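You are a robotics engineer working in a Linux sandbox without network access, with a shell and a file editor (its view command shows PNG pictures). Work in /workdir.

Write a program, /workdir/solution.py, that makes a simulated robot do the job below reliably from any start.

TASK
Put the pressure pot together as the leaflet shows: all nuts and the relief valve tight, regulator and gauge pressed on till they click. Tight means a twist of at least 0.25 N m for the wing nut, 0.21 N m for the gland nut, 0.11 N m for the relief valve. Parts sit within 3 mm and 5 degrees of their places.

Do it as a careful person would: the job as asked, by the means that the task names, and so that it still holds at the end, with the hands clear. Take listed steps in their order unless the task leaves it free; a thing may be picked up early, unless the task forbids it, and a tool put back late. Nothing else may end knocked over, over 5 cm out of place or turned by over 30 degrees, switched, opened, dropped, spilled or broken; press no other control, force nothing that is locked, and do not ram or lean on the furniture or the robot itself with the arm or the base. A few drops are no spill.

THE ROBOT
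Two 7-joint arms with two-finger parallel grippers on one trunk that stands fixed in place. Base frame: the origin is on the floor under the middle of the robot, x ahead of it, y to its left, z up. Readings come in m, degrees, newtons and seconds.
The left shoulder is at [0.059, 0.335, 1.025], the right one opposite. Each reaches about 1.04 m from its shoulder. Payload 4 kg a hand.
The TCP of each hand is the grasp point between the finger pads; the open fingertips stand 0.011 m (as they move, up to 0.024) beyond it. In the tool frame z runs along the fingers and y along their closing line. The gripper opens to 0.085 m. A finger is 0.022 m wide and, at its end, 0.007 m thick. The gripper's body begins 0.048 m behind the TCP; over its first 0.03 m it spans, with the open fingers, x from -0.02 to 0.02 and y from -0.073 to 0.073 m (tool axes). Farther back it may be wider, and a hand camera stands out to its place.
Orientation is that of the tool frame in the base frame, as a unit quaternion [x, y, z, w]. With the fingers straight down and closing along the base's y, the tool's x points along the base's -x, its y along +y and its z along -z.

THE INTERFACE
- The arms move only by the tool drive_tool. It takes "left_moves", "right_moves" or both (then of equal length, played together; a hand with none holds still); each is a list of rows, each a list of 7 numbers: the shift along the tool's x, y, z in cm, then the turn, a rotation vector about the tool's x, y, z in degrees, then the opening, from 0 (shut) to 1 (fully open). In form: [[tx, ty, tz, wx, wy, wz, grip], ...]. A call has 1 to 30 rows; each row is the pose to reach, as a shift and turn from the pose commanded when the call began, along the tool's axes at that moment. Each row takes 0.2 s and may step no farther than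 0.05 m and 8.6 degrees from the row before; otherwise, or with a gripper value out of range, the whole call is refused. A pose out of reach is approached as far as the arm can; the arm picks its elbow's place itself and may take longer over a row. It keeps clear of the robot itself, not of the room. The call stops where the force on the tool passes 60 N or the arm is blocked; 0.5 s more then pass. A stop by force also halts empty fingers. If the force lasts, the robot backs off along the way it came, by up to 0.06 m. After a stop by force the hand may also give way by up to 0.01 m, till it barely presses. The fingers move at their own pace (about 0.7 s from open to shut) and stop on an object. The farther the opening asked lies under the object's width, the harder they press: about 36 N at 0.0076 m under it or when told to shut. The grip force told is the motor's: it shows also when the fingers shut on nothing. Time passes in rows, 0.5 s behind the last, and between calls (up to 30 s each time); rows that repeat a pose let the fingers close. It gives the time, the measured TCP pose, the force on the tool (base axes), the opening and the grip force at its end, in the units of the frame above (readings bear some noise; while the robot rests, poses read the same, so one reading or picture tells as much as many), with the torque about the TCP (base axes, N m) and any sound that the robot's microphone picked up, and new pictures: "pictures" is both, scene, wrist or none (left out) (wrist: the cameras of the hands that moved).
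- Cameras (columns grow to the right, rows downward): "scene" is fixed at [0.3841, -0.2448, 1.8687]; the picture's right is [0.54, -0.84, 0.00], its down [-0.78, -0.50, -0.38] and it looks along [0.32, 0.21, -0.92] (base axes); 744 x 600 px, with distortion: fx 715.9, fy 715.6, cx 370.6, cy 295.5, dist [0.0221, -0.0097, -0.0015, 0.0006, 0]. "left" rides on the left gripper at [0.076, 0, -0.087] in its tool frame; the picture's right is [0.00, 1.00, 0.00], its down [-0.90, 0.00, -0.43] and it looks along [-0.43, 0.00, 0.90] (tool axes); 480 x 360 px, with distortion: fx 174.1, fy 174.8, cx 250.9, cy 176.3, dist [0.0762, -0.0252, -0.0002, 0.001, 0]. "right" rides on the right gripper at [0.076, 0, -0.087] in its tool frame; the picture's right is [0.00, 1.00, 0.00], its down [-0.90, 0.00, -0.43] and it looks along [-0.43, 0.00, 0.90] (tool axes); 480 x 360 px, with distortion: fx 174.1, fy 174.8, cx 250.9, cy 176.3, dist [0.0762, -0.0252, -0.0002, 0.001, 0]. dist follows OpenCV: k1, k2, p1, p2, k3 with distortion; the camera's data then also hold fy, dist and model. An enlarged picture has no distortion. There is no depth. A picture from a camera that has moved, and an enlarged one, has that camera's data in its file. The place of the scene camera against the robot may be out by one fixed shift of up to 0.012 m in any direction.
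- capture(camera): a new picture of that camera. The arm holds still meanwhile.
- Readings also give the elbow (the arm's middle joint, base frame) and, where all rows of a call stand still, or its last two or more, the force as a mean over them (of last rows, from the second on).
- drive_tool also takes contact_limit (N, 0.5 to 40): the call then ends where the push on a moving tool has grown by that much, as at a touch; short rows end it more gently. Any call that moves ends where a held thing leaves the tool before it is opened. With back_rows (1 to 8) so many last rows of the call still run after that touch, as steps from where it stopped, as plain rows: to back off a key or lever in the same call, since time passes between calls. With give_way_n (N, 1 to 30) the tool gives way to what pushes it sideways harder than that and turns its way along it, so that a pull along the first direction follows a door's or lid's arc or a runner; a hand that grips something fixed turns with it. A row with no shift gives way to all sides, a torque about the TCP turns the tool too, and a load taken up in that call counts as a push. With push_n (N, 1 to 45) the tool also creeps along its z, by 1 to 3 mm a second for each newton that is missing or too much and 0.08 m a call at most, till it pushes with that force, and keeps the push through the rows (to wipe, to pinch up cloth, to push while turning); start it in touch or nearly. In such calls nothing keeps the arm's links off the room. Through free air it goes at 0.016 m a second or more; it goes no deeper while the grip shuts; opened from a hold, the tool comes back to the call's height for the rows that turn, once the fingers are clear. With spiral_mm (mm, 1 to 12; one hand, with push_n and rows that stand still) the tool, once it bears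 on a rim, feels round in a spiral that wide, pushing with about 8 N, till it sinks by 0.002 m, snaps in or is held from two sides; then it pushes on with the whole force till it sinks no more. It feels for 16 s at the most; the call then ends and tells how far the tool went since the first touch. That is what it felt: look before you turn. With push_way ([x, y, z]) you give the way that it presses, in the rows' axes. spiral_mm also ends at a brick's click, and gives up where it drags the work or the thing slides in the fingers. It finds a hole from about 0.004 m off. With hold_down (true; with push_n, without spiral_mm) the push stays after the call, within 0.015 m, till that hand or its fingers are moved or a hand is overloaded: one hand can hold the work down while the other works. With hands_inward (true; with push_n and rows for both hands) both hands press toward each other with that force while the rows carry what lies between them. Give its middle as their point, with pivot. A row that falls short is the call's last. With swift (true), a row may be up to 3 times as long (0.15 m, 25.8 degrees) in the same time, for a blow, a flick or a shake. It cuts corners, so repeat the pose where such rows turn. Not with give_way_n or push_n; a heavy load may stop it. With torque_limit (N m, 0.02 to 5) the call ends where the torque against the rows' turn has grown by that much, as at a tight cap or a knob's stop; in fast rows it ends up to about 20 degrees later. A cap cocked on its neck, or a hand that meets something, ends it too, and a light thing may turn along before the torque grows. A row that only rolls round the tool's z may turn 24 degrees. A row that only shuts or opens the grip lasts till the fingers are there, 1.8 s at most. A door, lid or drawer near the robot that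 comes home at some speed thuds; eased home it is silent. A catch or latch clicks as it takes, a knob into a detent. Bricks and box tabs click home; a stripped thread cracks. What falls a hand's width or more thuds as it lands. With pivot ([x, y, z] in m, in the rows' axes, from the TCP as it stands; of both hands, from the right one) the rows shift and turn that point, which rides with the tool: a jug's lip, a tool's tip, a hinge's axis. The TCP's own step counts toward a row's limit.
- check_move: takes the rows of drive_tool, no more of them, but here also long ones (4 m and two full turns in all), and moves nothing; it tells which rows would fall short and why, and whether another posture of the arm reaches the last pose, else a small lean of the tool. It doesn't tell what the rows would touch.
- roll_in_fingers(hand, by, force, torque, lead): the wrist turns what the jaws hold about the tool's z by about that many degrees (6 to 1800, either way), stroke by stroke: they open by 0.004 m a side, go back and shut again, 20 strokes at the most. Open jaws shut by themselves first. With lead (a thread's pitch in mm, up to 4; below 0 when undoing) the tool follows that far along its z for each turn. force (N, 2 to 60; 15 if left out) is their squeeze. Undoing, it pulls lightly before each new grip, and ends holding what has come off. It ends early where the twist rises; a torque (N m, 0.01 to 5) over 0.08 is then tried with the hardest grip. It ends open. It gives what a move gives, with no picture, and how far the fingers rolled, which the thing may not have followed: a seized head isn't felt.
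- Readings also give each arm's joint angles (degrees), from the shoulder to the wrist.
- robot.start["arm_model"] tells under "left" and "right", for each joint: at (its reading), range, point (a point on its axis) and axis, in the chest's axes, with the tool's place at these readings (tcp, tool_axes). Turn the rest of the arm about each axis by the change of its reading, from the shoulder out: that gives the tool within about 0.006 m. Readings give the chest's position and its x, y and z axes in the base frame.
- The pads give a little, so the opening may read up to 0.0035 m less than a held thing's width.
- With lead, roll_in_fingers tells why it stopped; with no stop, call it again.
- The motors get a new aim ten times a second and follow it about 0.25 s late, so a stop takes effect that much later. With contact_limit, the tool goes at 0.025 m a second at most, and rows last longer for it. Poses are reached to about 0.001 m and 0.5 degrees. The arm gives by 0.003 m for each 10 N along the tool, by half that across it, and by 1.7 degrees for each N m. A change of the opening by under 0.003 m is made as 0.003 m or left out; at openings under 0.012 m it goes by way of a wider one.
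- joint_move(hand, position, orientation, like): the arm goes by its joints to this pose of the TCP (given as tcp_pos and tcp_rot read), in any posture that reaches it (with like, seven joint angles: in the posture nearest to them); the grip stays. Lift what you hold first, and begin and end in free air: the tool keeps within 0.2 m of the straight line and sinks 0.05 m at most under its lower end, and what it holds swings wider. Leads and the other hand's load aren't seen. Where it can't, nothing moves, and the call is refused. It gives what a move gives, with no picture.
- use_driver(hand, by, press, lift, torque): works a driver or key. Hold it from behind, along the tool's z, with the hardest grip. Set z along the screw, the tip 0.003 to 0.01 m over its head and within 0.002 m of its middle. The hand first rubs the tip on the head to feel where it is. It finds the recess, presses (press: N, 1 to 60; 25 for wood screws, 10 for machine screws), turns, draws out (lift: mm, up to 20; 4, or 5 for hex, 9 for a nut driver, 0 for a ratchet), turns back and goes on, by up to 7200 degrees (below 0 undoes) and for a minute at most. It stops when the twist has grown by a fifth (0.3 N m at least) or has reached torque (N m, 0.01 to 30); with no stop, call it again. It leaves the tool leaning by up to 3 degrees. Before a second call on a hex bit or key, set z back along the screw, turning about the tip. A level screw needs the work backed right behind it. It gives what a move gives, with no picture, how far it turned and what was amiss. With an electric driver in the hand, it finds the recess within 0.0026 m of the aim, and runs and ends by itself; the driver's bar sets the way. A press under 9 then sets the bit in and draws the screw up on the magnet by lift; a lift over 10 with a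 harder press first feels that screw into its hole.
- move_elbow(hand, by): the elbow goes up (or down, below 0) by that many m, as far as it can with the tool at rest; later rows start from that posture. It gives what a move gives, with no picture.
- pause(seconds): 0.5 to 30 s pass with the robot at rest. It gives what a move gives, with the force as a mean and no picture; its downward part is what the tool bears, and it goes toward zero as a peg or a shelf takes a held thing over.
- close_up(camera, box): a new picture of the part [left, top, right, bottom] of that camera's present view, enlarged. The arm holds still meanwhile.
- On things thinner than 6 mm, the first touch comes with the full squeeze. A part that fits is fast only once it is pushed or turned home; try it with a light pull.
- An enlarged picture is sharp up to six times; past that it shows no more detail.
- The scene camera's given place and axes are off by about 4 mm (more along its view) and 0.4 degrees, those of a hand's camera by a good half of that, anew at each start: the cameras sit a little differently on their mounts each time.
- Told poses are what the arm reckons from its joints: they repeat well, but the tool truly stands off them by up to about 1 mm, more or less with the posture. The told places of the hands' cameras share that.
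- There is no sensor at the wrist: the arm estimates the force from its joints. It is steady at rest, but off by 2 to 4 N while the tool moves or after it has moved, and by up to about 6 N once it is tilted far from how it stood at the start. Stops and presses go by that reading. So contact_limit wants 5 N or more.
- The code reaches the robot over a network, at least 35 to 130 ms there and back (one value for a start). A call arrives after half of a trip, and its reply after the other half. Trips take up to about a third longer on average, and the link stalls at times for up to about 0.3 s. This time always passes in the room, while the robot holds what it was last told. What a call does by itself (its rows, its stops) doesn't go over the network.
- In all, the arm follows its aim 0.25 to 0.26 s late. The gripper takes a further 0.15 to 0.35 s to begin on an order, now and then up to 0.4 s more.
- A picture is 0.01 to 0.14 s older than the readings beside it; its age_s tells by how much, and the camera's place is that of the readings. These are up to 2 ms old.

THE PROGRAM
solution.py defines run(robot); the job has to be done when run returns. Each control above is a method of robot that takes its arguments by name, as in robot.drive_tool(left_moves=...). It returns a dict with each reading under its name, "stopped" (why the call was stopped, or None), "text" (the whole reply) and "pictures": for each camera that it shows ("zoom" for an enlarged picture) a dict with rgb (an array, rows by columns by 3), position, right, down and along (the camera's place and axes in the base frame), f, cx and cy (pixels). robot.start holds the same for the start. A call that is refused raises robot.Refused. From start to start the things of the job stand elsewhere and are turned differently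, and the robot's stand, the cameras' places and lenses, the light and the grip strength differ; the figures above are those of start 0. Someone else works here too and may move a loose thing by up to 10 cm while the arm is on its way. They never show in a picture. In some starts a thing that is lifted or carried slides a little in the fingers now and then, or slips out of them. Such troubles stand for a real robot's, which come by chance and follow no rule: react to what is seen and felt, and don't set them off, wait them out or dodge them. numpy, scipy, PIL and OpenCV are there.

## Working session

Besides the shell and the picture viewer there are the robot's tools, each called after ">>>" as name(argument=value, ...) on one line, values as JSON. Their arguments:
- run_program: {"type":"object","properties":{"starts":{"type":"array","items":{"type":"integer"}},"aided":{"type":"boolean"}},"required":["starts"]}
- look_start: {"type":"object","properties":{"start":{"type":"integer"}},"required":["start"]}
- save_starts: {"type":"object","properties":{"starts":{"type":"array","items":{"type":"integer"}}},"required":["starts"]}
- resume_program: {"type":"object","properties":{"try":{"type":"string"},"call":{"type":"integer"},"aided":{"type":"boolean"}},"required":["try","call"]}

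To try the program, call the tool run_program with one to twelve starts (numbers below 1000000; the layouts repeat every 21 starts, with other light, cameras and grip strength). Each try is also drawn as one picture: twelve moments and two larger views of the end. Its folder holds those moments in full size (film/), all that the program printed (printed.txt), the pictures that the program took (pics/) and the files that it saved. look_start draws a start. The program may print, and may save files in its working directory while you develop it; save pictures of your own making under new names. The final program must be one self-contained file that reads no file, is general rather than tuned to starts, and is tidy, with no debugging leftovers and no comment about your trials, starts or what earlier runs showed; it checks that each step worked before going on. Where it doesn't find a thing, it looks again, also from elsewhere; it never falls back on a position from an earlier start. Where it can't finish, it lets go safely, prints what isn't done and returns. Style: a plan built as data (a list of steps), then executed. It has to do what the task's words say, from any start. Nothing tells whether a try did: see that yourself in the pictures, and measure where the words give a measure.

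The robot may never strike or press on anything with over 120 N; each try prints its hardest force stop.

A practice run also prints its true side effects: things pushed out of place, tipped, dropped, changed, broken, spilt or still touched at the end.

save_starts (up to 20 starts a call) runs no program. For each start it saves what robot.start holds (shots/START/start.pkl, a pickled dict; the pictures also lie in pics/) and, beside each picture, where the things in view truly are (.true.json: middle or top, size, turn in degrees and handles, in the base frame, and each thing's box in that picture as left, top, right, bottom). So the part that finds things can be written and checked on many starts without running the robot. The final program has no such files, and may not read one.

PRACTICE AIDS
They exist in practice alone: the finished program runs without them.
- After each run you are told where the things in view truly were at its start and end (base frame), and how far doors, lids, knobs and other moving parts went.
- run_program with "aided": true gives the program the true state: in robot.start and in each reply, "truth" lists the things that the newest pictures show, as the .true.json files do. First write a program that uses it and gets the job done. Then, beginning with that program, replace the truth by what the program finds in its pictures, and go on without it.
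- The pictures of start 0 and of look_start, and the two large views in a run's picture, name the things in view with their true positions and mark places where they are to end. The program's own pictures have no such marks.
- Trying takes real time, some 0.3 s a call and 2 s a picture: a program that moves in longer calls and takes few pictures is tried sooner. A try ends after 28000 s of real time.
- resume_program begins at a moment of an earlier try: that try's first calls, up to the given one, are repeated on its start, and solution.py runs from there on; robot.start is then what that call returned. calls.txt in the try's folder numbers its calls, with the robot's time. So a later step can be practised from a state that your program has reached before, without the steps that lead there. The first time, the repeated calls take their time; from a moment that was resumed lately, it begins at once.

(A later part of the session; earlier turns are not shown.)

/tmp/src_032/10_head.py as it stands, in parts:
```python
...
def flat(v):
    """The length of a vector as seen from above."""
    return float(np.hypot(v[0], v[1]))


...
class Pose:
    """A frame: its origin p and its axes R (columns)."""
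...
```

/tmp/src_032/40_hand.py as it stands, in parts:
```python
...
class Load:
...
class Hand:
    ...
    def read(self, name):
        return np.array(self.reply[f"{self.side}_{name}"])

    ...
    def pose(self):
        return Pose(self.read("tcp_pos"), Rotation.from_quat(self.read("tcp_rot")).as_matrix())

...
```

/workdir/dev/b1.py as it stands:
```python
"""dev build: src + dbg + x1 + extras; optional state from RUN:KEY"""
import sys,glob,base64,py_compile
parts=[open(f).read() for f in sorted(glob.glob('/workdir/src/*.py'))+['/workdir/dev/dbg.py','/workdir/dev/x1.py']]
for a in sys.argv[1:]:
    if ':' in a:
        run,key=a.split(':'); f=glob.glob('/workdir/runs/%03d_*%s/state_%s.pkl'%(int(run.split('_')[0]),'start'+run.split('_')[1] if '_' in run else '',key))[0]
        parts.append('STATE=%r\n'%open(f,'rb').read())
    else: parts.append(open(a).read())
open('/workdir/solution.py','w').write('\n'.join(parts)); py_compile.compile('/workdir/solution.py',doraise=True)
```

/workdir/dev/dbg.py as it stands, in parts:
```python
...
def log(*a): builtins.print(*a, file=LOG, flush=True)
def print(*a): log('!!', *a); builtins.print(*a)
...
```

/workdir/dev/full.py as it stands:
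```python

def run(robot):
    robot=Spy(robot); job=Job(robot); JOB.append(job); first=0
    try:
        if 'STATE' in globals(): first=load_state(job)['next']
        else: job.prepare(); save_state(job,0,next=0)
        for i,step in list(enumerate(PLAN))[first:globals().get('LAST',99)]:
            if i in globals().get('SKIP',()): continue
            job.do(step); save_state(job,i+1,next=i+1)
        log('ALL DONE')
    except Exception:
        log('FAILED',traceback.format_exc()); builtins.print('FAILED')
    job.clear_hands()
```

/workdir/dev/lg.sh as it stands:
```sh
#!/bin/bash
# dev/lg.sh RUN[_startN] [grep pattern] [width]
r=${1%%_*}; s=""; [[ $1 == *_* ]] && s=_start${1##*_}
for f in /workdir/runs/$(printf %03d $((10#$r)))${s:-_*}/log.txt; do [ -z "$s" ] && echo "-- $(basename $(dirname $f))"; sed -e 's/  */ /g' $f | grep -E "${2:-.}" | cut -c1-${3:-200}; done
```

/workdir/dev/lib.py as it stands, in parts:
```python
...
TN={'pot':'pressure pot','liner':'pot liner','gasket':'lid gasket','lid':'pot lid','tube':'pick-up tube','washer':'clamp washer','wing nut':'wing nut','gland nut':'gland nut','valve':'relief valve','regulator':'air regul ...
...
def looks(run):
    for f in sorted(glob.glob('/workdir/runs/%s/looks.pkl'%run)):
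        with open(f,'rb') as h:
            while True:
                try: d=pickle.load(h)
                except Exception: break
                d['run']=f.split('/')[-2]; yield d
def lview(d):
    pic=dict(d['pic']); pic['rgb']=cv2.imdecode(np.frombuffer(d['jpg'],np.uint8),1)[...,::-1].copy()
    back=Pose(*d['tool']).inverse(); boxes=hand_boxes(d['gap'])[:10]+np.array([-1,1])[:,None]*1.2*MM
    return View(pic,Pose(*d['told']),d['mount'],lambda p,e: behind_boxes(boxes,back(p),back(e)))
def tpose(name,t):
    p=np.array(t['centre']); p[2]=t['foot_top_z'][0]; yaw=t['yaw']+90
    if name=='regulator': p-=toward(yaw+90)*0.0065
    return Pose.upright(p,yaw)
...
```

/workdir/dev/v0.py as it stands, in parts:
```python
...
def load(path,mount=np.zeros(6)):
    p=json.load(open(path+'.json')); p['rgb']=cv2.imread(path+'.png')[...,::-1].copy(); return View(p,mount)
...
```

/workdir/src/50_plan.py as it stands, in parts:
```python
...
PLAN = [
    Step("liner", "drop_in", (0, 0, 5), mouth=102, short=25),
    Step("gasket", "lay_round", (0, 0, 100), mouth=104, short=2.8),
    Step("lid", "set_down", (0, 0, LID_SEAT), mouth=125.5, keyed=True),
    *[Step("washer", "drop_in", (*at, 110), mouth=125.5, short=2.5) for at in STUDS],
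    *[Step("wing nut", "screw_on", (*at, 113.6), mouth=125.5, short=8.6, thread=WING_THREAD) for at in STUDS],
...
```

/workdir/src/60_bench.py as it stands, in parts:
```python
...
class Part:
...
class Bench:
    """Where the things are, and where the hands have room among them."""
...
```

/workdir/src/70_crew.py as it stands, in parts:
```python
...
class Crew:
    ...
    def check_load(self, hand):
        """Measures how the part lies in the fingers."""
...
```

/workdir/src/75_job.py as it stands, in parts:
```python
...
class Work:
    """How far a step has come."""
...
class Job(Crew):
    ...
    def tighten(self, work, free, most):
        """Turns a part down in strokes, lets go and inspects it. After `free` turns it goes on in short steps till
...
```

```bash
cd /workdir && cat > dev/t_load.py <<'EOF'
"""offline check_load on stored looks: RUNGLOB kind"""
exec(open('/workdir/dev/lib.py').read())
class Hd:
    def look(s,*a,**k): return s.v
    def check_hold(s): pass
class C(Crew):
    def __init__(s): s.bench=Bench()
for d in looks(sys.argv[1]):
    if d['who'][0]=='check_load' or d['who'][1]=='check_load':
        k,p,R=d['load']
        if k not in sys.argv[2:]: continue
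        h=Hd(); h.v=lview(d); h.pose=Pose(*d['tool']); h.load=Load(Part(k),Pose(p,R),d['gap'],0.8 if 'pick' not in d['who'][:4] else 0); t=time.time()
        try: C().check_load(h); r='ok'
        except Trouble as e: r=str(e)
        now=h.pose@h.load.pose; T=min((tpose(k,t) for t in d['truth'].get(TN[k],[])),key=lambda q:flat(q.p-now.p),default=now)
        print(d['run'],d['n'],k,r,'q%.2f'%h.load.quality,'moved',np.round((h.load.pose.p-p)*1000,1),'err',np.round((T.p-now.p)*1000,1),'%.1fs'%(time.time()-t))
EOF
python3 dev/t_load.py '034_start132' regulator valve | head -12;  python3 dev/t_load.py '03[12]*' gasket liner | awk '{print}' | grep -v 'moved \[-\?0\. *-\?0\. *-\?0\.\]' | grep -vE 'moved \[ *-?0\.[0-9]? +-?[01]\.[0-9]? +-?0\.[0-9]? *\]' | head -20
```

```text
034_start132 696 valve ok q0.76 moved [ 0.4 -0.2  0. ] err [-0.7 -0.8  0.1] 0.1s
034_start132 703 valve the valve slid in the fingers q0.84 moved [-1.2  0.1  5.4] err [1.  0.3 1.7] 0.3s
034_start132 726 valve ok q0.80 moved [-0.5 -0.1  0. ] err [ 0.7 -0.5  0.1] 0.1s
034_start132 732 valve ok q0.80 moved [0. 0. 0.] err [-0.3 -0.7 -0.1] 0.0s
034_start132 735 valve ok q0.80 moved [0. 0. 0.] err [-0.7 -0.5 -0. ] 0.0s
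034_start132 941 regulator ok q0.87 moved [ 0.2 -0.1  0. ] err [ 0.4 -0.6  0.1] 0.1s
034_start132 948 regulator the regulator slid in the fingers q0.71 moved [ 0.9  0.4 16. ] err [-0.8 -0.4 -0.6] 0.5s
034_start132 956 regulator the regulator slid in the fingers q0.68 moved [ 1.   0.3 15.9] err [-0.5 -0.4 -0.3] 0.5s
034_start132 966 regulator the regulator slid in the fingers q0.70 moved [ 0.8  0.2 15.9] err [ 0.3 -0.1 -0.4] 0.5s
034_start132 976 regulator the regulator slid in the fingers q0.71 moved [ 0.9  0.2 15.8] err [ 0.3 -0.7 -0.2] 0.4s
034_start132 985 regulator the regulator slid in the fingers q0.68 moved [ 1.   0.2 15.8] err [-0.4 -1.3 -0.1] 0.5s
034_start132 995 regulator the regulator slid in the fingers q0.70 moved [ 1.   0.1 15.7] err [ 0.3  0.1 -0.3] 0.5s
031_start114 72 liner ok q0.90 moved [ 0.8 -2.2  0.2] err [0.7 0.3 0.2] 0.1s
031_start115 75 liner ok q0.79 moved [-0.   2.6  0.1] err [-0.7  0.2 -0.3] 0.1s
031_start115 80 liner ok q0.81 moved [0.  2.4 0.4] err [-0.4  0.9 -2.3] 2.8s
031_start117 73 liner ok q0.87 moved [ 0.2 -2.4 -0. ] err [-0.5  1.2 -0.1] 0.1s
031_start117 78 liner ok q0.85 moved [ 0.  -2.4  0.6] err [ 0.5 -0.5 -1.9] 2.9s
031_start118 73 liner ok q0.93 moved [0.4 2.5 0.1] err [ 0.2 -0.3 -0.1] 0.1s
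031_start118 78 liner ok q0.88 moved [-0.4  2.   0.6] err [-0.2  0.5 -2. ] 2.3s
032_start120 71 liner ok q0.91 moved [ 0.  -2.5  0. ] err [ 0.1  0.7 -0.4] 0.1s
032_start120 78 liner ok q0.87 moved [ 0.1 -2.1  0.9] err [ 0.8 -0.1 -1.9] 2.4s
032_start121 73 liner ok q0.92 moved [0.2 2.6 0. ] err [-0.4 -0.1 -0.3] 0.1s
032_start121 80 liner ok q0.85 moved [-0.2  2.3  0.8] err [-0.5  1.9 -3.3] 2.2s
032_start122 73 liner ok q0.94 moved [-1.3 -2.2 -0.7] err [ 0.7 -0.3 -0.4] 0.1s
032_start123 71 liner ok q0.84 moved [0.1 2.8 0. ] err [ 0.3 -0.5 -0.1] 0.1s
032_start123 78 liner ok q0.84 moved [-0.2  2.1  0.3] err [-0.7  1.9 -2.6] 1.5s
032_start123 102 gasket ok q0.93 moved [ 1.3 -0.  -0. ] err [-0.5 -0.9 -0.4] 0.0s
032_start124 85 liner ok q0.84 moved [-0.6  2.3 -0. ] err [-1.  -0.4 -0.1] 0.0s
032_start124 92 liner ok q0.78 moved [-0.1  2.4  0.5] err [-0.4  0.9 -2.6] 1.3s
032_start124 134 gasket ok q0.85 moved [-0.1  0.8 -1.6] err [-0.2  0.6 -6.7] 1.5s
032_start125 77 liner ok q0.86 moved [0.8 3.2 0. ] err [ 0.3  0.2 -0.2] 0.1s
032_start125 84 liner ok q0.82 moved [-0.3  2.3  0.8] err [-1.   1.1 -2.7] 2.9s
```

```bash
cd /workdir && python3 dev/b1.py dev/full.py; python3 - <<'EOF'
exec(open('/workdir/dev/lib.py').read())
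import types
# dry run of tighten's control flow with stubs
class Hd:
    gap=0.0169
    def set_fingers(s,o): s.gap=max(o,0.0169)
    def twist(s,axis,deg,pitch=0,**o):
        s.log.append(round(deg)); return deg if len(s.log)!=3 else deg-50
j=Job.__new__(Job); j.bench=Bench(); j.pot=j.bench.pot; j.pot.pose=Pose(); h=Hd(); h.log=[]
w=Work(PLAN[6],j.bench.parts[6]); w.part.seat=Pose(); w.hand=h; w.stroke=180
j.let_go=lambda w:None; j.inspect=lambda w:0; j.pot_follows=lambda *a: h.log.append('L') or sum(x for x in h.log if x!='L' and x>0)>2350
j.tighten(w,6,8.2); print(h.log,w.fast)
EOF
```

```text
[180, -180, 180, 'L', 15, 'L', 15, 'L', 15, 'L', 5, 'L', -180, 15, 'L', 165, -180, 180, -180, 180, -180, 180, -180, 180, -180, 180, -180, 180, -180, 180, -180, 180, -180, 180, -180, 15, 'L', 15, 'L', 15, 'L', 15, 'L', 15, 'L', 15, 'L', 15, 'L', 15, 'L', 15, 'L', 15, 'L'] False
```

>>> run_program(starts=[134,135,136,137,138,139,140,141,142,143,144,145], aided=true)

```text
start 134: the program ran to its end; ended at 1716 s after 1041 calls; force stops 0; side effects: none; picture: runs/035_start134/film.png
truly, at the start (base frame, m): pressure pot middle [0.743, -0.023, 0.803], turned -87.0 degrees; pot liner middle [0.768, -0.204, 0.787], turned -87.0 degrees; lid gasket middle [0.787, -0.411, 0.754], turned -67.0 degrees; pot lid middle [0.747, 0.299, 0.757], turned -93.0 degrees; pick-up tube middle [0.579, 0.296, 0.824], turned -92.0 degrees; clamp washer middle [0.527, -0.168, 0.758], turned -88.0 degrees; clamp washer middle [0.529, -0.233, 0.758], turned -88.0 degrees; clamp washer middle [0.531, -0.298, 0.758], turned -88.0 degrees; wing nut middle [0.582, -0.166, 0.758], turned -88.0 degrees; wing nut middle [0.584, -0.231, 0.758], turned -88.0 degrees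; wing nut middle [0.586, -0.296, 0.758], turned -88.0 degrees; gland nut middle [0.576, 0.233, 0.756], turned -92.0 degrees; relief valve middle [0.574, 0.181, 0.766], turned -92.0 degrees; air regulator middle [0.572, 0.132, 0.777], turned -92.0 degrees; air gauge middle [0.569, 0.066, 0.766], turned -92.0 degrees; fittings block middle [0.574, 0.176, 0.762], turned -92.0 degrees
truly, at the end (base frame, m): pressure pot middle [0.659, -0.121, 0.803], turned -118.0 degrees; pot liner middle [0.659, -0.122, 0.792], turned -41.0 degrees; lid gasket middle [0.658, -0.12, 0.842], turned -94.0 degrees; pot lid middle [0.659, -0.12, 0.861], turned -118.0 degrees; pick-up tube middle [0.658, -0.12, 0.832], turned -135.0 degrees; clamp washer middle [0.733, -0.16, 0.852], turned -130.0 degrees; clamp washer middle [0.656, -0.038, 0.852], turned 92.0 degrees; clamp washer middle [0.589, -0.165, 0.852], turned -98.0 degrees; wing nut middle [0.733, -0.159, 0.864], turned -39.0 degrees; wing nut middle [0.656, -0.038, 0.864], turned -74.0 degrees; wing nut middle [0.589, -0.165, 0.864], turned -141.0 degrees; gland nut middle [0.659, -0.12, 0.878], turned -9.0 degrees; relief valve middle [0.618, -0.099, 0.876], turned -30.0 degrees; air regulator middle [0.701, -0.092, 0.887], turned -118.0 degrees; air gauge middle [0.662, -0.165, 0.876], turned -119.0 degrees; nut board middle [0.561, -0.268, 0.748], turned -102.0 degrees

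start 135: the program ran to its end; ended at 1588 s after 954 calls; force stops 0; side effects: none; picture: runs/035_start135/film.png
truly, at the start (base frame, m): pressure pot middle [0.694, -0.022, 0.803], turned -97.0 degrees; pot liner middle [0.809, -0.222, 0.787], turned -91.0 degrees; lid gasket middle [0.773, -0.397, 0.754], turned -96.0 degrees; pot lid middle [0.77, 0.244, 0.757], turned -91.0 degrees; pick-up tube middle [0.569, 0.377, 0.824], turned -87.0 degrees; clamp washer middle [0.579, -0.189, 0.758], turned -102.0 degrees; clamp washer middle [0.566, -0.253, 0.758], turned -102.0 degrees; clamp washer middle [0.553, -0.316, 0.758], turned -102.0 degrees; wing nut middle [0.633, -0.2, 0.758], turned -102.0 degrees; wing nut middle [0.62, -0.264, 0.758], turned -102.0 degrees; wing nut middle [0.607, -0.327, 0.758], turned -102.0 degrees; gland nut middle [0.573, 0.314, 0.756], turned -87.0 degrees; relief valve middle [0.576, 0.262, 0.766], turned -87.0 degrees; air regulator middle [0.578, 0.214, 0.777], turned -87.0 degrees; air gauge middle [0.582, 0.148, 0.766], turned -87.0 degrees; fittings block middle [0.576, 0.257, 0.762], turned -87.0 degrees
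truly, at the end (base frame, m): pressure pot middle [0.566, -0.002, 0.803], turned -131.0 degrees; pot liner middle [0.566, -0.001, 0.792], turned -133.0 degrees; lid gasket middle [0.565, -0.001, 0.842], turned -123.0 degrees; pot lid middle [0.566, -0.002, 0.861], turned -131.0 degrees; pick-up tube middle [0.566, -0.002, 0.832], turned -143.0 degrees; clamp washer middle [0.629, -0.057, 0.852], turned -127.0 degrees; clamp washer middle [0.582, 0.079, 0.852], turned 141.0 degrees; clamp washer middle [0.488, -0.028, 0.852], turned -101.0 degrees; wing nut middle [0.628, -0.056, 0.864], turned 148.0 degrees; wing nut middle [0.582, 0.08, 0.864], turned -89.0 degrees; wing nut middle [0.487, -0.028, 0.864], turned -127.0 degrees; gland nut middle [0.566, -0.003, 0.878], turned -31.0 degrees; relief valve middle [0.531, 0.028, 0.876], turned -53.0 degrees; air regulator middle [0.613, 0.015, 0.887], turned -131.0 degrees; air gauge middle [0.559, -0.047, 0.876], turned -132.0 degrees; fittings block middle [0.576, 0.257, 0.762], turned -87.0 degrees

start 136: the program ran to its end; ended at 466 s after 301 calls; force stops 0; side effects: none; picture: runs/035_start136/film.png
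truly, at the start (base frame, m): pressure pot middle [0.753, 0.031, 0.803], turned -83.0 degrees; pot liner middle [0.754, -0.217, 0.787], turned -90.0 degrees; lid gasket middle [0.797, -0.394, 0.754], turned -94.0 degrees; pot lid middle [0.763, 0.289, 0.757], turned -91.0 degrees; pick-up tube middle [0.546, 0.333, 0.824], turned -91.0 degrees; clamp washer middle [0.577, -0.196, 0.758], turned -88.0 degrees; clamp washer middle [0.58, -0.261, 0.758], turned -88.0 degrees; clamp washer middle [0.582, -0.326, 0.758], turned -88.0 degrees; wing nut middle [0.632, -0.194, 0.758], turned -88.0 degrees; wing nut middle [0.635, -0.259, 0.758], turned -88.0 degrees; wing nut middle [0.637, -0.324, 0.758], turned -88.0 degrees; gland nut middle [0.544, 0.27, 0.756], turned -91.0 degrees; relief valve middle [0.543, 0.218, 0.766], turned -91.0 degrees; air regulator middle [0.542, 0.169, 0.777], turned -91.0 degrees; air gauge middle [0.54, 0.103, 0.766], turned -91.0 degrees; fittings block middle [0.543, 0.213, 0.762], turned -91.0 degrees
truly, at the end (base frame, m): pressure pot middle [0.571, -0.015, 0.803], turned -80.0 degrees; pot liner middle [0.571, -0.014, 0.792], turned -21.0 degrees; lid gasket middle [0.57, -0.016, 0.842], turned -9.0 degrees; pot lid middle [0.57, -0.016, 0.861], turned -80.0 degrees; pick-up tube middle [0.546, 0.333, 0.824], turned -91.0 degrees; clamp washer middle [0.652, -0.002, 0.852], turned -79.0 degrees; clamp washer middle [0.579, -0.244, 0.75], turned -93.0 degrees; clamp washer middle [0.582, -0.326, 0.758], turned -88.0 degrees; wing nut middle [0.632, -0.194, 0.758], turned -88.0 degrees; wing nut middle [0.635, -0.259, 0.758], turned -88.0 degrees; wing nut middle [0.637, -0.324, 0.758], turned -88.0 degrees; gland nut middle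 [0.544, 0.27, 0.756], turned -91.0 degrees; relief valve middle [0.543, 0.218, 0.766], turned -91.0 degrees; air regulator middle [0.542, 0.169, 0.777], turned -91.0 degrees; air gauge middle [0.54, 0.103, 0.766], turned -91.0 degrees; fittings block middle [0.543, 0.213, 0.762], turned -91.0 degrees
trouble: the washer slid in the fingers
trouble: the fingers met something beside the washer
trouble: the fingers met something beside the washer
trouble: the fingers met something beside the washer
trouble: the fingers met something beside the washer
trouble: the fingers met something beside the washer
trouble: the fingers met something beside the washer
FAILED

start 137: the program ran to its end; ended at 1704 s after 1016 calls; force stops 0; side effects: none; picture: runs/035_start137/film.png
truly, at the start (base frame, m): pressure pot middle [0.674, -0.008, 0.803], turned -81.0 degrees; pot liner middle [0.768, -0.219, 0.787], turned -93.0 degrees; lid gasket middle [0.77, -0.38, 0.754], turned -90.0 degrees; pot lid middle [0.771, 0.297, 0.757], turned -67.0 degrees; pick-up tube middle [0.567, 0.395, 0.824], turned -94.0 degrees; clamp washer middle [0.579, -0.218, 0.758], turned -85.0 degrees; clamp washer middle [0.584, -0.282, 0.758], turned -85.0 degrees; clamp washer middle [0.589, -0.347, 0.758], turned -85.0 degrees; wing nut middle [0.634, -0.213, 0.758], turned -85.0 degrees; wing nut middle [0.639, -0.278, 0.758], turned -85.0 degrees; wing nut middle [0.644, -0.343, 0.758], turned -85.0 degrees; gland nut middle [0.563, 0.332, 0.756], turned -94.0 degrees; relief valve middle [0.56, 0.28, 0.766], turned -94.0 degrees; air regulator middle [0.557, 0.232, 0.777], turned -94.0 degrees; air gauge middle [0.552, 0.165, 0.766], turned -94.0 degrees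; fittings block middle [0.56, 0.275, 0.762], turned -94.0 degrees
truly, at the end (base frame, m): pressure pot middle [0.581, -0.006, 0.803], turned -106.0 degrees; pot liner middle [0.581, -0.005, 0.792], turned -34.0 degrees; lid gasket middle [0.58, -0.007, 0.842], turned -91.0 degrees; pot lid middle [0.582, -0.006, 0.861], turned -106.0 degrees; pick-up tube middle [0.582, -0.006, 0.832], turned -126.0 degrees; clamp washer middle [0.662, -0.03, 0.852], turned -106.0 degrees; clamp washer middle [0.561, 0.074, 0.852], turned -77.0 degrees; clamp washer middle [0.522, -0.063, 0.852], turned -84.0 degrees; wing nut middle [0.661, -0.03, 0.864], turned 169.0 degrees; wing nut middle [0.562, 0.074, 0.864], turned -87.0 degrees; wing nut middle [0.521, -0.064, 0.864], turned 25.0 degrees; gland nut middle [0.582, -0.006, 0.878], turned -104.0 degrees; relief valve middle [0.538, 0.007, 0.876], turned -95.0 degrees; air regulator middle [0.617, 0.03, 0.887], turned -105.0 degrees; air gauge middle [0.594, -0.049, 0.876], turned -107.0 degrees; fittings block middle [0.56, 0.275, 0.762], turned -94.0 degrees

start 138: the program ran to its end; ended at 1812 s after 1102 calls; force stops 0; side effects: none; picture: runs/035_start138/film.png
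truly, at the start (base frame, m): pressure pot middle [0.744, -0.01, 0.803], turned -76.0 degrees; pot liner middle [0.716, -0.213, 0.787], turned -100.0 degrees; lid gasket middle [0.764, -0.394, 0.754], turned -80.0 degrees; pot lid middle [0.768, 0.259, 0.757], turned -86.0 degrees; pick-up tube middle [0.554, 0.366, 0.824], turned -92.0 degrees; clamp washer middle [0.528, -0.219, 0.758], turned -84.0 degrees; clamp washer middle [0.536, -0.284, 0.758], turned -84.0 degrees; clamp washer middle [0.543, -0.349, 0.758], turned -84.0 degrees; wing nut middle [0.583, -0.213, 0.758], turned -84.0 degrees; wing nut middle [0.59, -0.278, 0.758], turned -84.0 degrees; wing nut middle [0.598, -0.342, 0.758], turned -84.0 degrees; gland nut middle [0.552, 0.303, 0.756], turned -92.0 degrees; relief valve middle [0.551, 0.251, 0.766], turned -92.0 degrees; air regulator middle [0.549, 0.203, 0.777], turned -92.0 degrees; air gauge middle [0.547, 0.136, 0.766], turned -92.0 degrees; fittings block middle [0.55, 0.246, 0.762], turned -92.0 degrees
truly, at the end (base frame, m): pressure pot middle [0.639, 0.049, 0.803], turned -99.0 degrees; pot liner middle [0.638, 0.048, 0.792], turned -96.0 degrees; lid gasket middle [0.637, 0.049, 0.842], turned -43.0 degrees; pot lid middle [0.639, 0.048, 0.861], turned -99.0 degrees; pick-up tube middle [0.64, 0.048, 0.832], turned -124.0 degrees; clamp washer middle [0.721, 0.036, 0.852], turned -95.0 degrees; clamp washer middle [0.608, 0.127, 0.852], turned -74.0 degrees; clamp washer middle [0.587, -0.015, 0.852], turned -68.0 degrees; wing nut middle [0.721, 0.036, 0.864], turned 166.0 degrees; wing nut middle [0.609, 0.126, 0.864], turned 94.0 degrees; wing nut middle [0.587, -0.016, 0.864], turned 50.0 degrees; gland nut middle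 [0.64, 0.048, 0.878], turned -92.0 degrees; relief valve middle [0.594, 0.055, 0.876], turned -11.0 degrees; air regulator middle [0.67, 0.088, 0.887], turned -98.0 degrees; air gauge middle [0.657, 0.007, 0.876], turned -99.0 degrees; fittings block middle [0.55, 0.247, 0.762], turned -92.0 degrees
trouble: the wing nut slipped out of the fingers
trouble: the wing nut isn't where it was
trouble: the gland nut slid in the fingers

start 139: the program ran to its end; ended at 1599 s after 956 calls; force stops 0; side effects: none; picture: runs/035_start139/film.png
truly, at the start (base frame, m): pressure pot middle [0.748, -0.004, 0.803], turned -84.0 degrees; pot liner middle [0.784, -0.206, 0.787], turned -117.0 degrees; lid gasket middle [0.722, -0.424, 0.754], turned -92.0 degrees; pot lid middle [0.762, 0.254, 0.757], turned -94.0 degrees; pick-up tube middle [0.575, 0.328, 0.824], turned -93.0 degrees; clamp washer middle [0.542, -0.183, 0.758], turned -92.0 degrees; clamp washer middle [0.539, -0.248, 0.758], turned -92.0 degrees; clamp washer middle [0.537, -0.313, 0.758], turned -92.0 degrees; wing nut middle [0.597, -0.186, 0.758], turned -92.0 degrees; wing nut middle [0.594, -0.251, 0.758], turned -92.0 degrees; wing nut middle [0.591, -0.316, 0.758], turned -92.0 degrees; gland nut middle [0.572, 0.265, 0.756], turned -93.0 degrees; relief valve middle [0.569, 0.213, 0.766], turned -93.0 degrees; air regulator middle [0.567, 0.165, 0.777], turned -93.0 degrees; air gauge middle [0.564, 0.098, 0.766], turned -93.0 degrees; nut board middle [0.567, -0.249, 0.748], turned -92.0 degrees
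truly, at the end (base frame, m): pressure pot middle [0.58, -0.036, 0.803], turned -123.0 degrees; pot liner middle [0.58, -0.035, 0.792], turned 166.0 degrees; lid gasket middle [0.58, -0.035, 0.842], turned -95.0 degrees; pot lid middle [0.58, -0.036, 0.861], turned -123.0 degrees; pick-up tube middle [0.581, -0.036, 0.832], turned -141.0 degrees; clamp washer middle [0.65, -0.082, 0.852], turned -126.0 degrees; clamp washer middle [0.585, 0.047, 0.852], turned -110.0 degrees; clamp washer middle [0.506, -0.073, 0.852], turned -100.0 degrees; wing nut middle [0.65, -0.081, 0.864], turned -5.0 degrees; wing nut middle [0.584, 0.047, 0.864], turned -144.0 degrees; wing nut middle [0.506, -0.074, 0.864], turned -172.0 degrees; gland nut middle [0.58, -0.036, 0.878], turned -13.0 degrees; relief valve middle [0.542, -0.011, 0.876], turned -36.0 degrees; air regulator middle [0.625, -0.012, 0.887], turned -122.0 degrees; air gauge middle [0.58, -0.081, 0.876], turned -124.0 degrees; fittings block middle [0.569, 0.208, 0.762], turned -93.0 degrees

start 140: the program ran to its end; ended at 1657 s after 981 calls; force stops 0; side effects: none; picture: runs/035_start140/film.png
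truly, at the start (base frame, m): pressure pot middle [0.761, 0.02, 0.803], turned -77.0 degrees; pot liner middle [0.796, -0.203, 0.787], turned -115.0 degrees; lid gasket middle [0.761, -0.416, 0.754], turned -108.0 degrees; pot lid middle [0.766, 0.27, 0.757], turned -73.0 degrees; pick-up tube middle [0.587, 0.42, 0.824], turned -93.0 degrees; clamp washer middle [0.554, -0.191, 0.758], turned -94.0 degrees; clamp washer middle [0.549, -0.256, 0.758], turned -94.0 degrees; clamp washer middle [0.544, -0.321, 0.758], turned -94.0 degrees; wing nut middle [0.609, -0.196, 0.758], turned -94.0 degrees; wing nut middle [0.604, -0.26, 0.758], turned -94.0 degrees; wing nut middle [0.599, -0.325, 0.758], turned -94.0 degrees; gland nut middle [0.583, 0.357, 0.756], turned -93.0 degrees; relief valve middle [0.58, 0.305, 0.766], turned -93.0 degrees; air regulator middle [0.578, 0.256, 0.777], turned -93.0 degrees; air gauge middle [0.574, 0.19, 0.766], turned -93.0 degrees; fittings block middle [0.58, 0.3, 0.762], turned -93.0 degrees
truly, at the end (base frame, m): pressure pot middle [0.567, -0.022, 0.803], turned -101.0 degrees; pot liner middle [0.568, -0.022, 0.792], turned -129.0 degrees; lid gasket middle [0.566, -0.022, 0.842], turned -74.0 degrees; pot lid middle [0.567, -0.023, 0.861], turned -101.0 degrees; pick-up tube middle [0.568, -0.023, 0.832], turned -149.0 degrees; clamp washer middle [0.648, -0.037, 0.852], turned -121.0 degrees; clamp washer middle [0.54, 0.056, 0.852], turned 168.0 degrees; clamp washer middle [0.512, -0.084, 0.852], turned -93.0 degrees; wing nut middle [0.648, -0.038, 0.864], turned 157.0 degrees; wing nut middle [0.54, 0.057, 0.864], turned -75.0 degrees; wing nut middle [0.512, -0.084, 0.864], turned -127.0 degrees; gland nut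 middle [0.567, -0.023, 0.878], turned -112.0 degrees; relief valve middle [0.522, -0.014, 0.876], turned -90.0 degrees; air regulator middle [0.599, 0.016, 0.887], turned -100.0 degrees; air gauge middle [0.583, -0.064, 0.876], turned -102.0 degrees; fittings block middle [0.58, 0.3, 0.762], turned -93.0 degrees

start 141: the program ran to its end; ended at 376 s after 242 calls; force stops 0; side effects: none; picture: runs/035_start141/film.png
truly, at the start (base frame, m): pressure pot middle [0.68, -0.006, 0.803], turned -96.0 degrees; pot liner middle [0.746, -0.206, 0.787], turned -100.0 degrees; lid gasket middle [0.757, -0.421, 0.754], turned -120.0 degrees; pot lid middle [0.753, 0.296, 0.757], turned -83.0 degrees; pick-up tube middle [0.583, 0.384, 0.824], turned -96.0 degrees; clamp washer middle [0.54, -0.199, 0.758], turned -85.0 degrees; clamp washer middle [0.545, -0.264, 0.758], turned -85.0 degrees; clamp washer middle [0.55, -0.329, 0.758], turned -85.0 degrees; wing nut middle [0.595, -0.195, 0.758], turned -85.0 degrees; wing nut middle [0.6, -0.259, 0.758], turned -85.0 degrees; wing nut middle [0.605, -0.324, 0.758], turned -85.0 degrees; gland nut middle [0.576, 0.321, 0.756], turned -96.0 degrees; relief valve middle [0.571, 0.27, 0.766], turned -96.0 degrees; air regulator middle [0.565, 0.221, 0.777], turned -96.0 degrees; air gauge middle [0.558, 0.155, 0.766], turned -96.0 degrees; fittings block middle [0.57, 0.265, 0.762], turned -96.0 degrees
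truly, at the end (base frame, m): pressure pot middle [0.576, -0.002, 0.803], turned -96.0 degrees; pot liner middle [0.577, -0.002, 0.792], turned -47.0 degrees; lid gasket middle [0.555, -0.022, 0.85], turned -54.0 degrees; pot lid middle [0.753, 0.296, 0.757], turned -83.0 degrees; pick-up tube middle [0.583, 0.384, 0.824], turned -96.0 degrees; clamp washer middle [0.54, -0.199, 0.758], turned -85.0 degrees; clamp washer middle [0.545, -0.264, 0.758], turned -85.0 degrees; clamp washer middle [0.55, -0.329, 0.758], turned -85.0 degrees; wing nut middle [0.595, -0.195, 0.758], turned -85.0 degrees; wing nut middle [0.6, -0.259, 0.758], turned -85.0 degrees; wing nut middle [0.605, -0.324, 0.758], turned -85.0 degrees; gland nut middle [0.576, 0.321, 0.756], turned -96.0 degrees; relief valve middle [0.571, 0.27, 0.766], turned -96.0 degrees; air regulator middle [0.565, 0.221, 0.777], turned -96.0 degrees; air gauge middle [0.558, 0.155, 0.766], turned -96.0 degrees; fittings block middle [0.57, 0.265, 0.762], turned -96.0 degrees
trouble: the gasket slipped out of the fingers
trouble: the gasket slipped out of the fingers
trouble: can't find the gasket
trouble: can't find the gasket
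trouble: can't find the gasket
trouble: can't find the gasket
trouble: can't find the gasket
FAILED

start 142: the program ran to its end; ended at 1645 s after 1024 calls; force stops 0; side effects: none; picture: runs/035_start142/film.png
truly, at the start (base frame, m): pressure pot middle [0.714, -0.023, 0.803], turned -95.0 degrees; pot liner middle [0.743, -0.218, 0.787], turned -87.0 degrees; lid gasket middle [0.758, -0.423, 0.754], turned -73.0 degrees; pot lid middle [0.799, 0.267, 0.757], turned -91.0 degrees; pick-up tube middle [0.57, 0.37, 0.824], turned -81.0 degrees; clamp washer middle [0.559, -0.184, 0.758], turned -96.0 degrees; clamp washer middle [0.552, -0.249, 0.758], turned -96.0 degrees; clamp washer middle [0.545, -0.314, 0.758], turned -96.0 degrees; wing nut middle [0.614, -0.19, 0.758], turned -96.0 degrees; wing nut middle [0.606, -0.255, 0.758], turned -96.0 degrees; wing nut middle [0.599, -0.32, 0.758], turned -96.0 degrees; gland nut middle [0.581, 0.308, 0.756], turned -81.0 degrees; relief valve middle [0.589, 0.257, 0.766], turned -81.0 degrees; air regulator middle [0.597, 0.209, 0.777], turned -81.0 degrees; air gauge middle [0.607, 0.143, 0.766], turned -81.0 degrees; nut board middle [0.58, -0.252, 0.748], turned -96.0 degrees
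truly, at the end (base frame, m): pressure pot middle [0.555, -0.008, 0.803], turned -115.0 degrees; pot liner middle [0.554, -0.006, 0.792], turned -125.0 degrees; lid gasket middle [0.554, -0.007, 0.842], turned -38.0 degrees; pot lid middle [0.555, -0.009, 0.861], turned -115.0 degrees; pick-up tube middle [0.555, -0.008, 0.832], turned -121.0 degrees; clamp washer middle [0.63, -0.043, 0.852], turned -103.0 degrees; clamp washer middle [0.547, 0.075, 0.852], turned 145.0 degrees; clamp washer middle [0.487, -0.055, 0.852], turned -99.0 degrees; wing nut middle [0.63, -0.043, 0.864], turned 155.0 degrees; wing nut middle [0.547, 0.075, 0.864], turned -68.0 degrees; wing nut middle [0.487, -0.055, 0.864], turned -111.0 degrees; gland nut middle [0.555, -0.009, 0.878], turned -9.0 degrees; relief valve middle [0.513, 0.011, 0.876], turned -31.0 degrees; air regulator middle [0.595, 0.022, 0.887], turned -113.0 degrees; air gauge middle [0.561, -0.053, 0.876], turned -116.0 degrees; fittings block middle [0.59, 0.252, 0.762], turned -81.0 degrees

start 143: the program ran to its end; ended at 1686 s after 974 calls; force stops 0; side effects: none; picture: runs/035_start143/film.png
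truly, at the start (base frame, m): pressure pot middle [0.764, 0.017, 0.803], turned -93.0 degrees; pot liner middle [0.869, -0.199, 0.787], turned -75.0 degrees; lid gasket middle [0.748, -0.393, 0.754], turned -87.0 degrees; pot lid middle [0.764, 0.289, 0.757], turned -104.0 degrees; pick-up tube middle [0.584, 0.376, 0.824], turned -90.0 degrees; clamp washer middle [0.543, -0.2, 0.758], turned -83.0 degrees; clamp washer middle [0.551, -0.264, 0.758], turned -83.0 degrees; clamp washer middle [0.56, -0.329, 0.758], turned -83.0 degrees; wing nut middle [0.598, -0.193, 0.758], turned -83.0 degrees; wing nut middle [0.606, -0.257, 0.758], turned -83.0 degrees; wing nut middle [0.614, -0.322, 0.758], turned -83.0 degrees; gland nut middle [0.583, 0.313, 0.756], turned -90.0 degrees; relief valve middle [0.583, 0.261, 0.766], turned -90.0 degrees; air regulator middle [0.583, 0.213, 0.777], turned -90.0 degrees; air gauge middle [0.583, 0.146, 0.766], turned -90.0 degrees; nut board middle [0.579, -0.261, 0.748], turned -83.0 degrees
truly, at the end (base frame, m): pressure pot middle [0.551, 0.004, 0.803], turned -143.0 degrees; pot liner middle [0.552, 0.005, 0.792], turned -104.0 degrees; lid gasket middle [0.551, 0.004, 0.842], turned -95.0 degrees; pot lid middle [0.552, 0.004, 0.861], turned -143.0 degrees; pick-up tube middle [0.552, 0.004, 0.832], turned -143.0 degrees; clamp washer middle [0.602, -0.063, 0.852], turned -175.0 degrees; clamp washer middle [0.584, 0.08, 0.852], turned -109.0 degrees; clamp washer middle [0.469, -0.007, 0.852], turned -104.0 degrees; wing nut middle [0.601, -0.063, 0.864], turned 124.0 degrees; wing nut middle [0.584, 0.08, 0.864], turned -83.0 degrees; wing nut middle [0.469, -0.006, 0.864], turned 40.0 degrees; gland nut middle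 [0.552, 0.004, 0.878], turned -16.0 degrees; relief valve middle [0.524, 0.041, 0.876], turned -53.0 degrees; air regulator middle [0.602, 0.011, 0.887], turned -143.0 degrees; air gauge middle [0.536, -0.038, 0.876], turned -144.0 degrees; fittings block middle [0.583, 0.256, 0.762], turned -90.0 degrees
trouble: the washer slid in the fingers

start 144: the program ran to its end; ended at 1695 s after 1018 calls; force stops 0; side effects: none; picture: runs/035_start144/film.png
truly, at the start (base frame, m): pressure pot middle [0.68, -0.018, 0.803], turned -82.0 degrees; pot liner middle [0.755, -0.213, 0.787], turned -85.0 degrees; lid gasket middle [0.827, -0.379, 0.754], turned -85.0 degrees; pot lid middle [0.826, 0.257, 0.757], turned -85.0 degrees; pick-up tube middle [0.595, 0.432, 0.824], turned -75.0 degrees; clamp washer middle [0.558, -0.212, 0.758], turned -84.0 degrees; clamp washer middle [0.564, -0.277, 0.758], turned -84.0 degrees; clamp washer middle [0.571, -0.342, 0.758], turned -84.0 degrees; wing nut middle [0.612, -0.207, 0.758], turned -84.0 degrees; wing nut middle [0.619, -0.271, 0.758], turned -84.0 degrees; wing nut middle [0.626, -0.336, 0.758], turned -84.0 degrees; gland nut middle [0.611, 0.371, 0.756], turned -75.0 degrees; relief valve middle [0.625, 0.321, 0.766], turned -75.0 degrees; air regulator middle [0.637, 0.274, 0.777], turned -75.0 degrees; air gauge middle [0.655, 0.21, 0.766], turned -75.0 degrees; nut board middle [0.592, -0.274, 0.748], turned -84.0 degrees
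truly, at the end (base frame, m): pressure pot middle [0.57, -0.031, 0.803], turned -112.0 degrees; pot liner middle [0.569, -0.031, 0.792], turned -168.0 degrees; lid gasket middle [0.569, -0.031, 0.842], turned -124.0 degrees; pot lid middle [0.57, -0.031, 0.861], turned -112.0 degrees; pick-up tube middle [0.57, -0.031, 0.832], turned -127.0 degrees; clamp washer middle [0.647, -0.063, 0.852], turned -109.0 degrees; clamp washer middle [0.558, 0.051, 0.852], turned 163.0 degrees; clamp washer middle [0.505, -0.082, 0.852], turned -90.0 degrees; wing nut middle [0.647, -0.062, 0.864], turned 149.0 degrees; wing nut middle [0.558, 0.051, 0.864], turned -96.0 degrees; wing nut middle [0.505, -0.083, 0.864], turned 48.0 degrees; gland nut middle [0.57, -0.031, 0.878], turned -16.0 degrees; relief valve middle [0.527, -0.014, 0.876], turned -22.0 degrees; air regulator middle [0.609, 0.001, 0.887], turned -111.0 degrees; air gauge middle [0.578, -0.075, 0.876], turned -111.0 degrees; fittings block middle [0.626, 0.316, 0.762], turned -75.0 degrees

start 145: the program ran to its end; ended at 464 s after 349 calls; force stops 0; side effects: none; picture: runs/035_start145/film.png
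truly, at the start (base frame, m): pressure pot middle [0.763, -0.016, 0.803], turned -101.0 degrees; pot liner middle [0.765, -0.219, 0.787], turned -87.0 degrees; lid gasket middle [0.806, -0.386, 0.754], turned -86.0 degrees; pot lid middle [0.757, 0.216, 0.757], turned -93.0 degrees; pick-up tube middle [0.604, 0.43, 0.824], turned -95.0 degrees; clamp washer middle [0.587, -0.193, 0.758], turned -88.0 degrees; clamp washer middle [0.59, -0.258, 0.758], turned -88.0 degrees; clamp washer middle [0.592, -0.323, 0.758], turned -88.0 degrees; wing nut middle [0.642, -0.191, 0.758], turned -88.0 degrees; wing nut middle [0.645, -0.256, 0.758], turned -88.0 degrees; wing nut middle [0.647, -0.321, 0.758], turned -88.0 degrees; gland nut middle [0.599, 0.367, 0.756], turned -95.0 degrees; relief valve middle [0.595, 0.315, 0.766], turned -95.0 degrees; air regulator middle [0.591, 0.267, 0.777], turned -95.0 degrees; air gauge middle [0.586, 0.201, 0.766], turned -95.0 degrees; nut board middle [0.618, -0.257, 0.748], turned -88.0 degrees
truly, at the end (base frame, m): pressure pot middle [0.574, -0.001, 0.803], turned -100.0 degrees; pot liner middle [0.573, -0.001, 0.792], turned 6.0 degrees; lid gasket middle [0.574, -0.001, 0.842], turned 9.0 degrees; pot lid middle [0.574, -0.002, 0.861], turned -100.0 degrees; pick-up tube middle [0.604, 0.43, 0.824], turned -95.0 degrees; clamp washer middle [0.676, -0.157, 0.746], turned -74.0 degrees; clamp washer middle [0.59, -0.258, 0.758], turned -88.0 degrees; clamp washer middle [0.592, -0.323, 0.758], turned -88.0 degrees; wing nut middle [0.642, -0.191, 0.758], turned -88.0 degrees; wing nut middle [0.645, -0.256, 0.758], turned -88.0 degrees; wing nut middle [0.647, -0.321, 0.758], turned -88.0 degrees; gland nut middle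 [0.599, 0.367, 0.756], turned -95.0 degrees; relief valve middle [0.595, 0.315, 0.766], turned -95.0 degrees; air regulator middle [0.591, 0.267, 0.777], turned -95.0 degrees; air gauge middle [0.586, 0.201, 0.766], turned -95.0 degrees; fittings block middle [0.595, 0.31, 0.762], turned -95.0 degrees
trouble: the washer slipped out of the fingers
trouble: the washer isn't where it was
trouble: the washer isn't where it was
trouble: the washer isn't where it was
trouble: can't find the washer
trouble: can't find the washer
trouble: can't find the washer
FAILED
```

```bash
cd /workdir; dev/lg.sh 035 'FAILED|ALL DONE|follows|Error' 90 | grep -v 'turn -\?[01]\.'
```

```text
-- 035_start134
 follows q0.66/0.27 turn 6.8 d-0.8+8.1 TRUE+1.0-0.7+0.1 y-1 t0
 follows q0.54/0.28 turn 10.5 d-9.5-6.8 TRUE-1.8-1.1-0.2 y-2 t0
 follows q0.89/0.36 turn 5.0 d+4.3-2.0 TRUE+0.6-1.1+0.2 y-0 t0
 follows q0.87/0.61 turn 6.7 d-0.2+0.8 TRUE+0.0-0.8+0.1 y+0 t0
ALL DONE
-- 035_start135
 follows q0.70/0.31 turn 5.2 d+0.4+5.0 TRUE+0.0+0.3-0.1 y+0 t0
 follows q0.84/0.29 turn 11.0 d-11.8-5.9 TRUE-0.5+0.0-0.3 y+0 t0
 follows q0.83/0.60 turn 2.7 d+1.1-0.9 TRUE+0.1+1.3+0.1 y+0 t0
 follows q0.79/0.43 turn 15.4 d-0.2+0.4 TRUE+0.3+0.8+0.2 y-0 t0
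ALL DONE
-- 035_start136
FAILED Traceback (most recent call last):
-- 035_start137
 follows q0.76/0.28 turn 13.0 d-1.0+17.1 TRUE+0.3-1.1+0.1 y+0 t0
 follows q0.69/0.54 turn 3.1 d-1.9-2.0 TRUE-0.7-1.0+0.0 y-0 t0
 follows q0.85/0.14 turn 9.0 d+9.3-4.7 TRUE-0.6-0.3+0.3 y+0 t0
ALL DONE
-- 035_start138
 follows q0.73/0.42 turn 2.9 d-1.9+2.4 TRUE+0.5+0.3+0.0 y-0 t0
 follows q0.72/0.26 turn 10.2 d-8.6-8.2 TRUE-1.0-1.5-0.1 y-0 t0
 follows q0.86/0.60 turn 2.4 d+2.0-0.1 TRUE-0.7+0.2+0.1 y-0 t0
 follows q0.81/0.10 turn 11.6 d+12.7-5.7 TRUE-0.4+0.8+0.2 y-0 t0
ALL DONE
-- 035_start139
 follows q0.81/0.38 turn 5.5 d+0.1+5.3 TRUE-0.0-1.4-0.2 y-0 t0
 follows q0.80/0.30 turn 8.3 d-7.0-5.3 TRUE-0.2-0.7-0.3 y-0 t0
 follows q0.87/0.13 turn 10.4 d+9.5-7.2 TRUE-0.2-0.3+0.4 y+0 t0
 follows q0.83/0.44 turn 13.4 d+1.6-1.4 TRUE-0.8-0.5+0.2 y-1 t0
ALL DONE
-- 035_start140
 follows q0.68/0.39 turn 3.3 d-1.4+3.1 TRUE-0.0+0.3-0.0 y-0 t0
 follows q0.92/0.27 turn 8.5 d-7.9-5.7 TRUE-0.5-0.5-0.3 y+0 t0
 follows q0.87/0.61 turn 2.5 d+2.0-0.6 TRUE-0.9+0.4+0.3 y-0 t0
 follows q0.88/0.28 turn 9.1 d+2.4+2.9 TRUE+0.0+0.7+0.2 y+0 t0
ALL DONE
-- 035_start141
FAILED Traceback (most recent call last):
-- 035_start142
 follows q0.65/0.50 turn 3.3 d+0.2+2.0 TRUE-0.1+0.3+0.1 y+0 t0
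 follows q0.78/0.25 turn 15.0 d-18.1-7.3 TRUE-0.3-1.5-0.1 y+0 t0
 follows q0.80/0.56 turn 2.8 d+1.2-0.8 TRUE+0.2+0.3+0.4 y+1 t0
ALL DONE
-- 035_start143
 follows q0.66/0.34 turn 9.3 d+1.8+11.9 TRUE-2.0+1.3+0.5 y+0 t0
 follows q0.70/0.27 turn 14.0 d-16.5-3.1 TRUE-1.6-0.4+0.1 y-1 t0
 follows q0.82/0.58 turn 3.4 d+0.8-1.5 TRUE-0.9+1.0+0.5 y+1 t0
 follows q0.87/0.45 turn 18.6 d+0.5-0.9 TRUE-1.1+0.3+0.2 y-0 t0
ALL DONE
-- 035_start144
 follows q0.60/0.27 turn 4.0 d-1.0+4.9 TRUE+1.1-0.1+0.1 y-1 t0
 follows q0.66/0.13 turn 13.5 d-13.8-10.0 TRUE+0.5-0.8-0.3 y-1 t0
 follows q0.84/0.13 turn 8.9 d+8.3-5.3 TRUE+0.0+0.3+0.4 y-0 t0
 follows q0.86/0.57 turn 2.9 d+1.0-1.0 TRUE-0.1+0.0+0.4 y-0 t0
ALL DONE
-- 035_start145
FAILED Traceback (most recent call last):
```

```bash
cd /workdir; for s in 136 141 145 138; do echo "== $s"; dev/lg.sh 035_$s '.' 140 | grep -B9 -m1 '!! trouble'; done
```

```text
== 136
 #227 t348 r n2 (578.8 -260.6 794.7) yaw-165.1 ln0.0 F 2 1 -1 Mz -0.08 gap21.1/17 q89,3 
> line_up right washer
> carry right 
 #228 t349 r n1 (578.7 -260.8 803.8) yaw-165.1 ln0.0 F 0 -1 -1 Mz -0.01 gap21.1/18 q89,3 
 #229 t351 r n9 (711.4 -135.5 803.2) yaw-140.2 ln0.2 F 0 -1 -0 Mz 0.13 gap21.1/18 q42,20 
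 #230 t353 r n7 (711.5 -135.7 924.5) yaw-140.2 ln0.3 F 2 -0 -0 Mz -0.03 gap21.1/18 q28,21 
 #231 t356 r n12 (496.6 31.3 925.6) yaw-139.7 ln0.3 F 0 -1 -1 Mz -0.04 gap21.1/18 q70,-6 
 tries 0.66 0.77 0.77 0.76 0.77 0.75 0.17 0.77 0.20 0.77 0.19 0.73
 fit58 check_load washer (496.9 31.5 899.1) yaw 25.3 tilt 1.0 q0.77 d-0.4-0.3-2.8 TRUE+1.1+0.5+0.9 y+0 t0
!! trouble: the washer slid in the fingers
== 141
 #99 t173 r n1 con=7 (738.5 -351.4 775.4) yaw-165.3 ln0.3 F 1 0 -0 Mz 0.11 gap24.8/0 q44,16 
 #100 t174 r n1 (738.6 -351.6 776.6) yaw-165.3 ln0.3 F -1 0 1 Mz 0.14 gap8.9/33 q44,16 
 tries 0.93 0.93 0.93
 fit25 check_load gasket (756.9 -420.1 752.4) yaw 0.0 tilt 0.2 q0.93 d-0.1-0.0+0.0 TRUE+0.1+0.1-0.4 y-0 t0
 #103 t176 r n2 (738.7 -352.0 790.6) yaw-165.3 ln0.3 F 0 0 -2 Mz 0.01 gap8.9/32 q43,16 
> line_up right gasket
> carry right 
 #104 t177 r n1 (738.1 -351.9 808.1) yaw-165.3 ln0.3 F -1 -2 -0 Mz 0.01 gap8.9/33 q43,16 
 #105 t179 r n9 (683.4 -174.9 809.5) yaw-144.3 ln0.1 F -0 0 -2 Mz -0.05 gap4.0/0 q56,20 stopped in row 8 (right hand): the held thing left t
!! trouble: the gasket slipped out of the fingers
== 145
 #194 t302 r n1 con=7 (587.4 -194.9 778.5) yaw-164.9 ln0.3 F 0 0 1 Mz -0.10 gap32.1/0 q84,-15 
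 #195 t303 r n1 (587.3 -195.1 778.6) yaw-164.9 ln0.3 F 0 0 1 Mz -0.14 gap21.1/17 q84,-15 
 tries 0.83 0.83 0.83
 fit47 check_load washer (587.7 -195.1 756.0) yaw 0.0 tilt 0.0 q0.83 d+0.1-0.2+0.0 TRUE-0.7+1.1-0.0 y+0 t1
 #198 t305 r n2 (587.0 -195.1 794.5) yaw-164.9 ln0.3 F 1 -0 0 Mz -0.14 gap21.1/21 q84,-14 
> line_up right washer
> carry right 
 #199 t306 r n1 (588.2 -195.3 803.5) yaw-165.1 ln0.3 F 1 -1 -0 Mz -0.06 gap21.1/21 q83,-14 
 #200 t308 r n6 (681.2 -154.6 803.7) yaw-145.1 ln0.5 F 1 -0 1 Mz -0.07 gap16.8/0 q54,7 stopped in row 6 (right hand): the held thing left th
!! trouble: the washer slipped out of the fingers
== 138
 #400 t637 r n1 con=7 (590.1 -277.5 775.9) yaw96.0 ln0.2 F 1 2 3 Mz -0.06 gap27.2/0 q87,-102 
 #401 t639 r n1 (590.1 -277.6 775.8) yaw96.0 ln0.2 F 1 2 3 Mz -0.06 gap16.8/35 q87,-102 
 tries 0.74 0.74 0.75
 fit91 check_load wing nut (590.0 -277.8 748.0) yaw 5.9 tilt 0.0 q0.75 d-0.1-0.1+0.0 TRUE+0.0-0.2-0.0 y+0 t0
 #404 t641 r n2 (590.4 -277.8 791.1) yaw96.0 ln0.2 F 1 1 -0 Mz -0.14 gap16.8/35 q86,-102 
> line_up right wing nut
> carry right 
 #405 t642 r n1 (589.5 -278.1 801.5) yaw96.0 ln0.1 F -0 1 -0 Mz 0.03 gap16.8/35 q86,-101 
 #406 t647 r n21 (674.3 -165.3 801.4) yaw-104.8 ln0.3 F 0 1 2 Mz -0.09 gap0.0/27 q58,36 stopped in row 21 (right hand): the held thing left 
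!! trouble: the wing nut slipped out of the fingers
```

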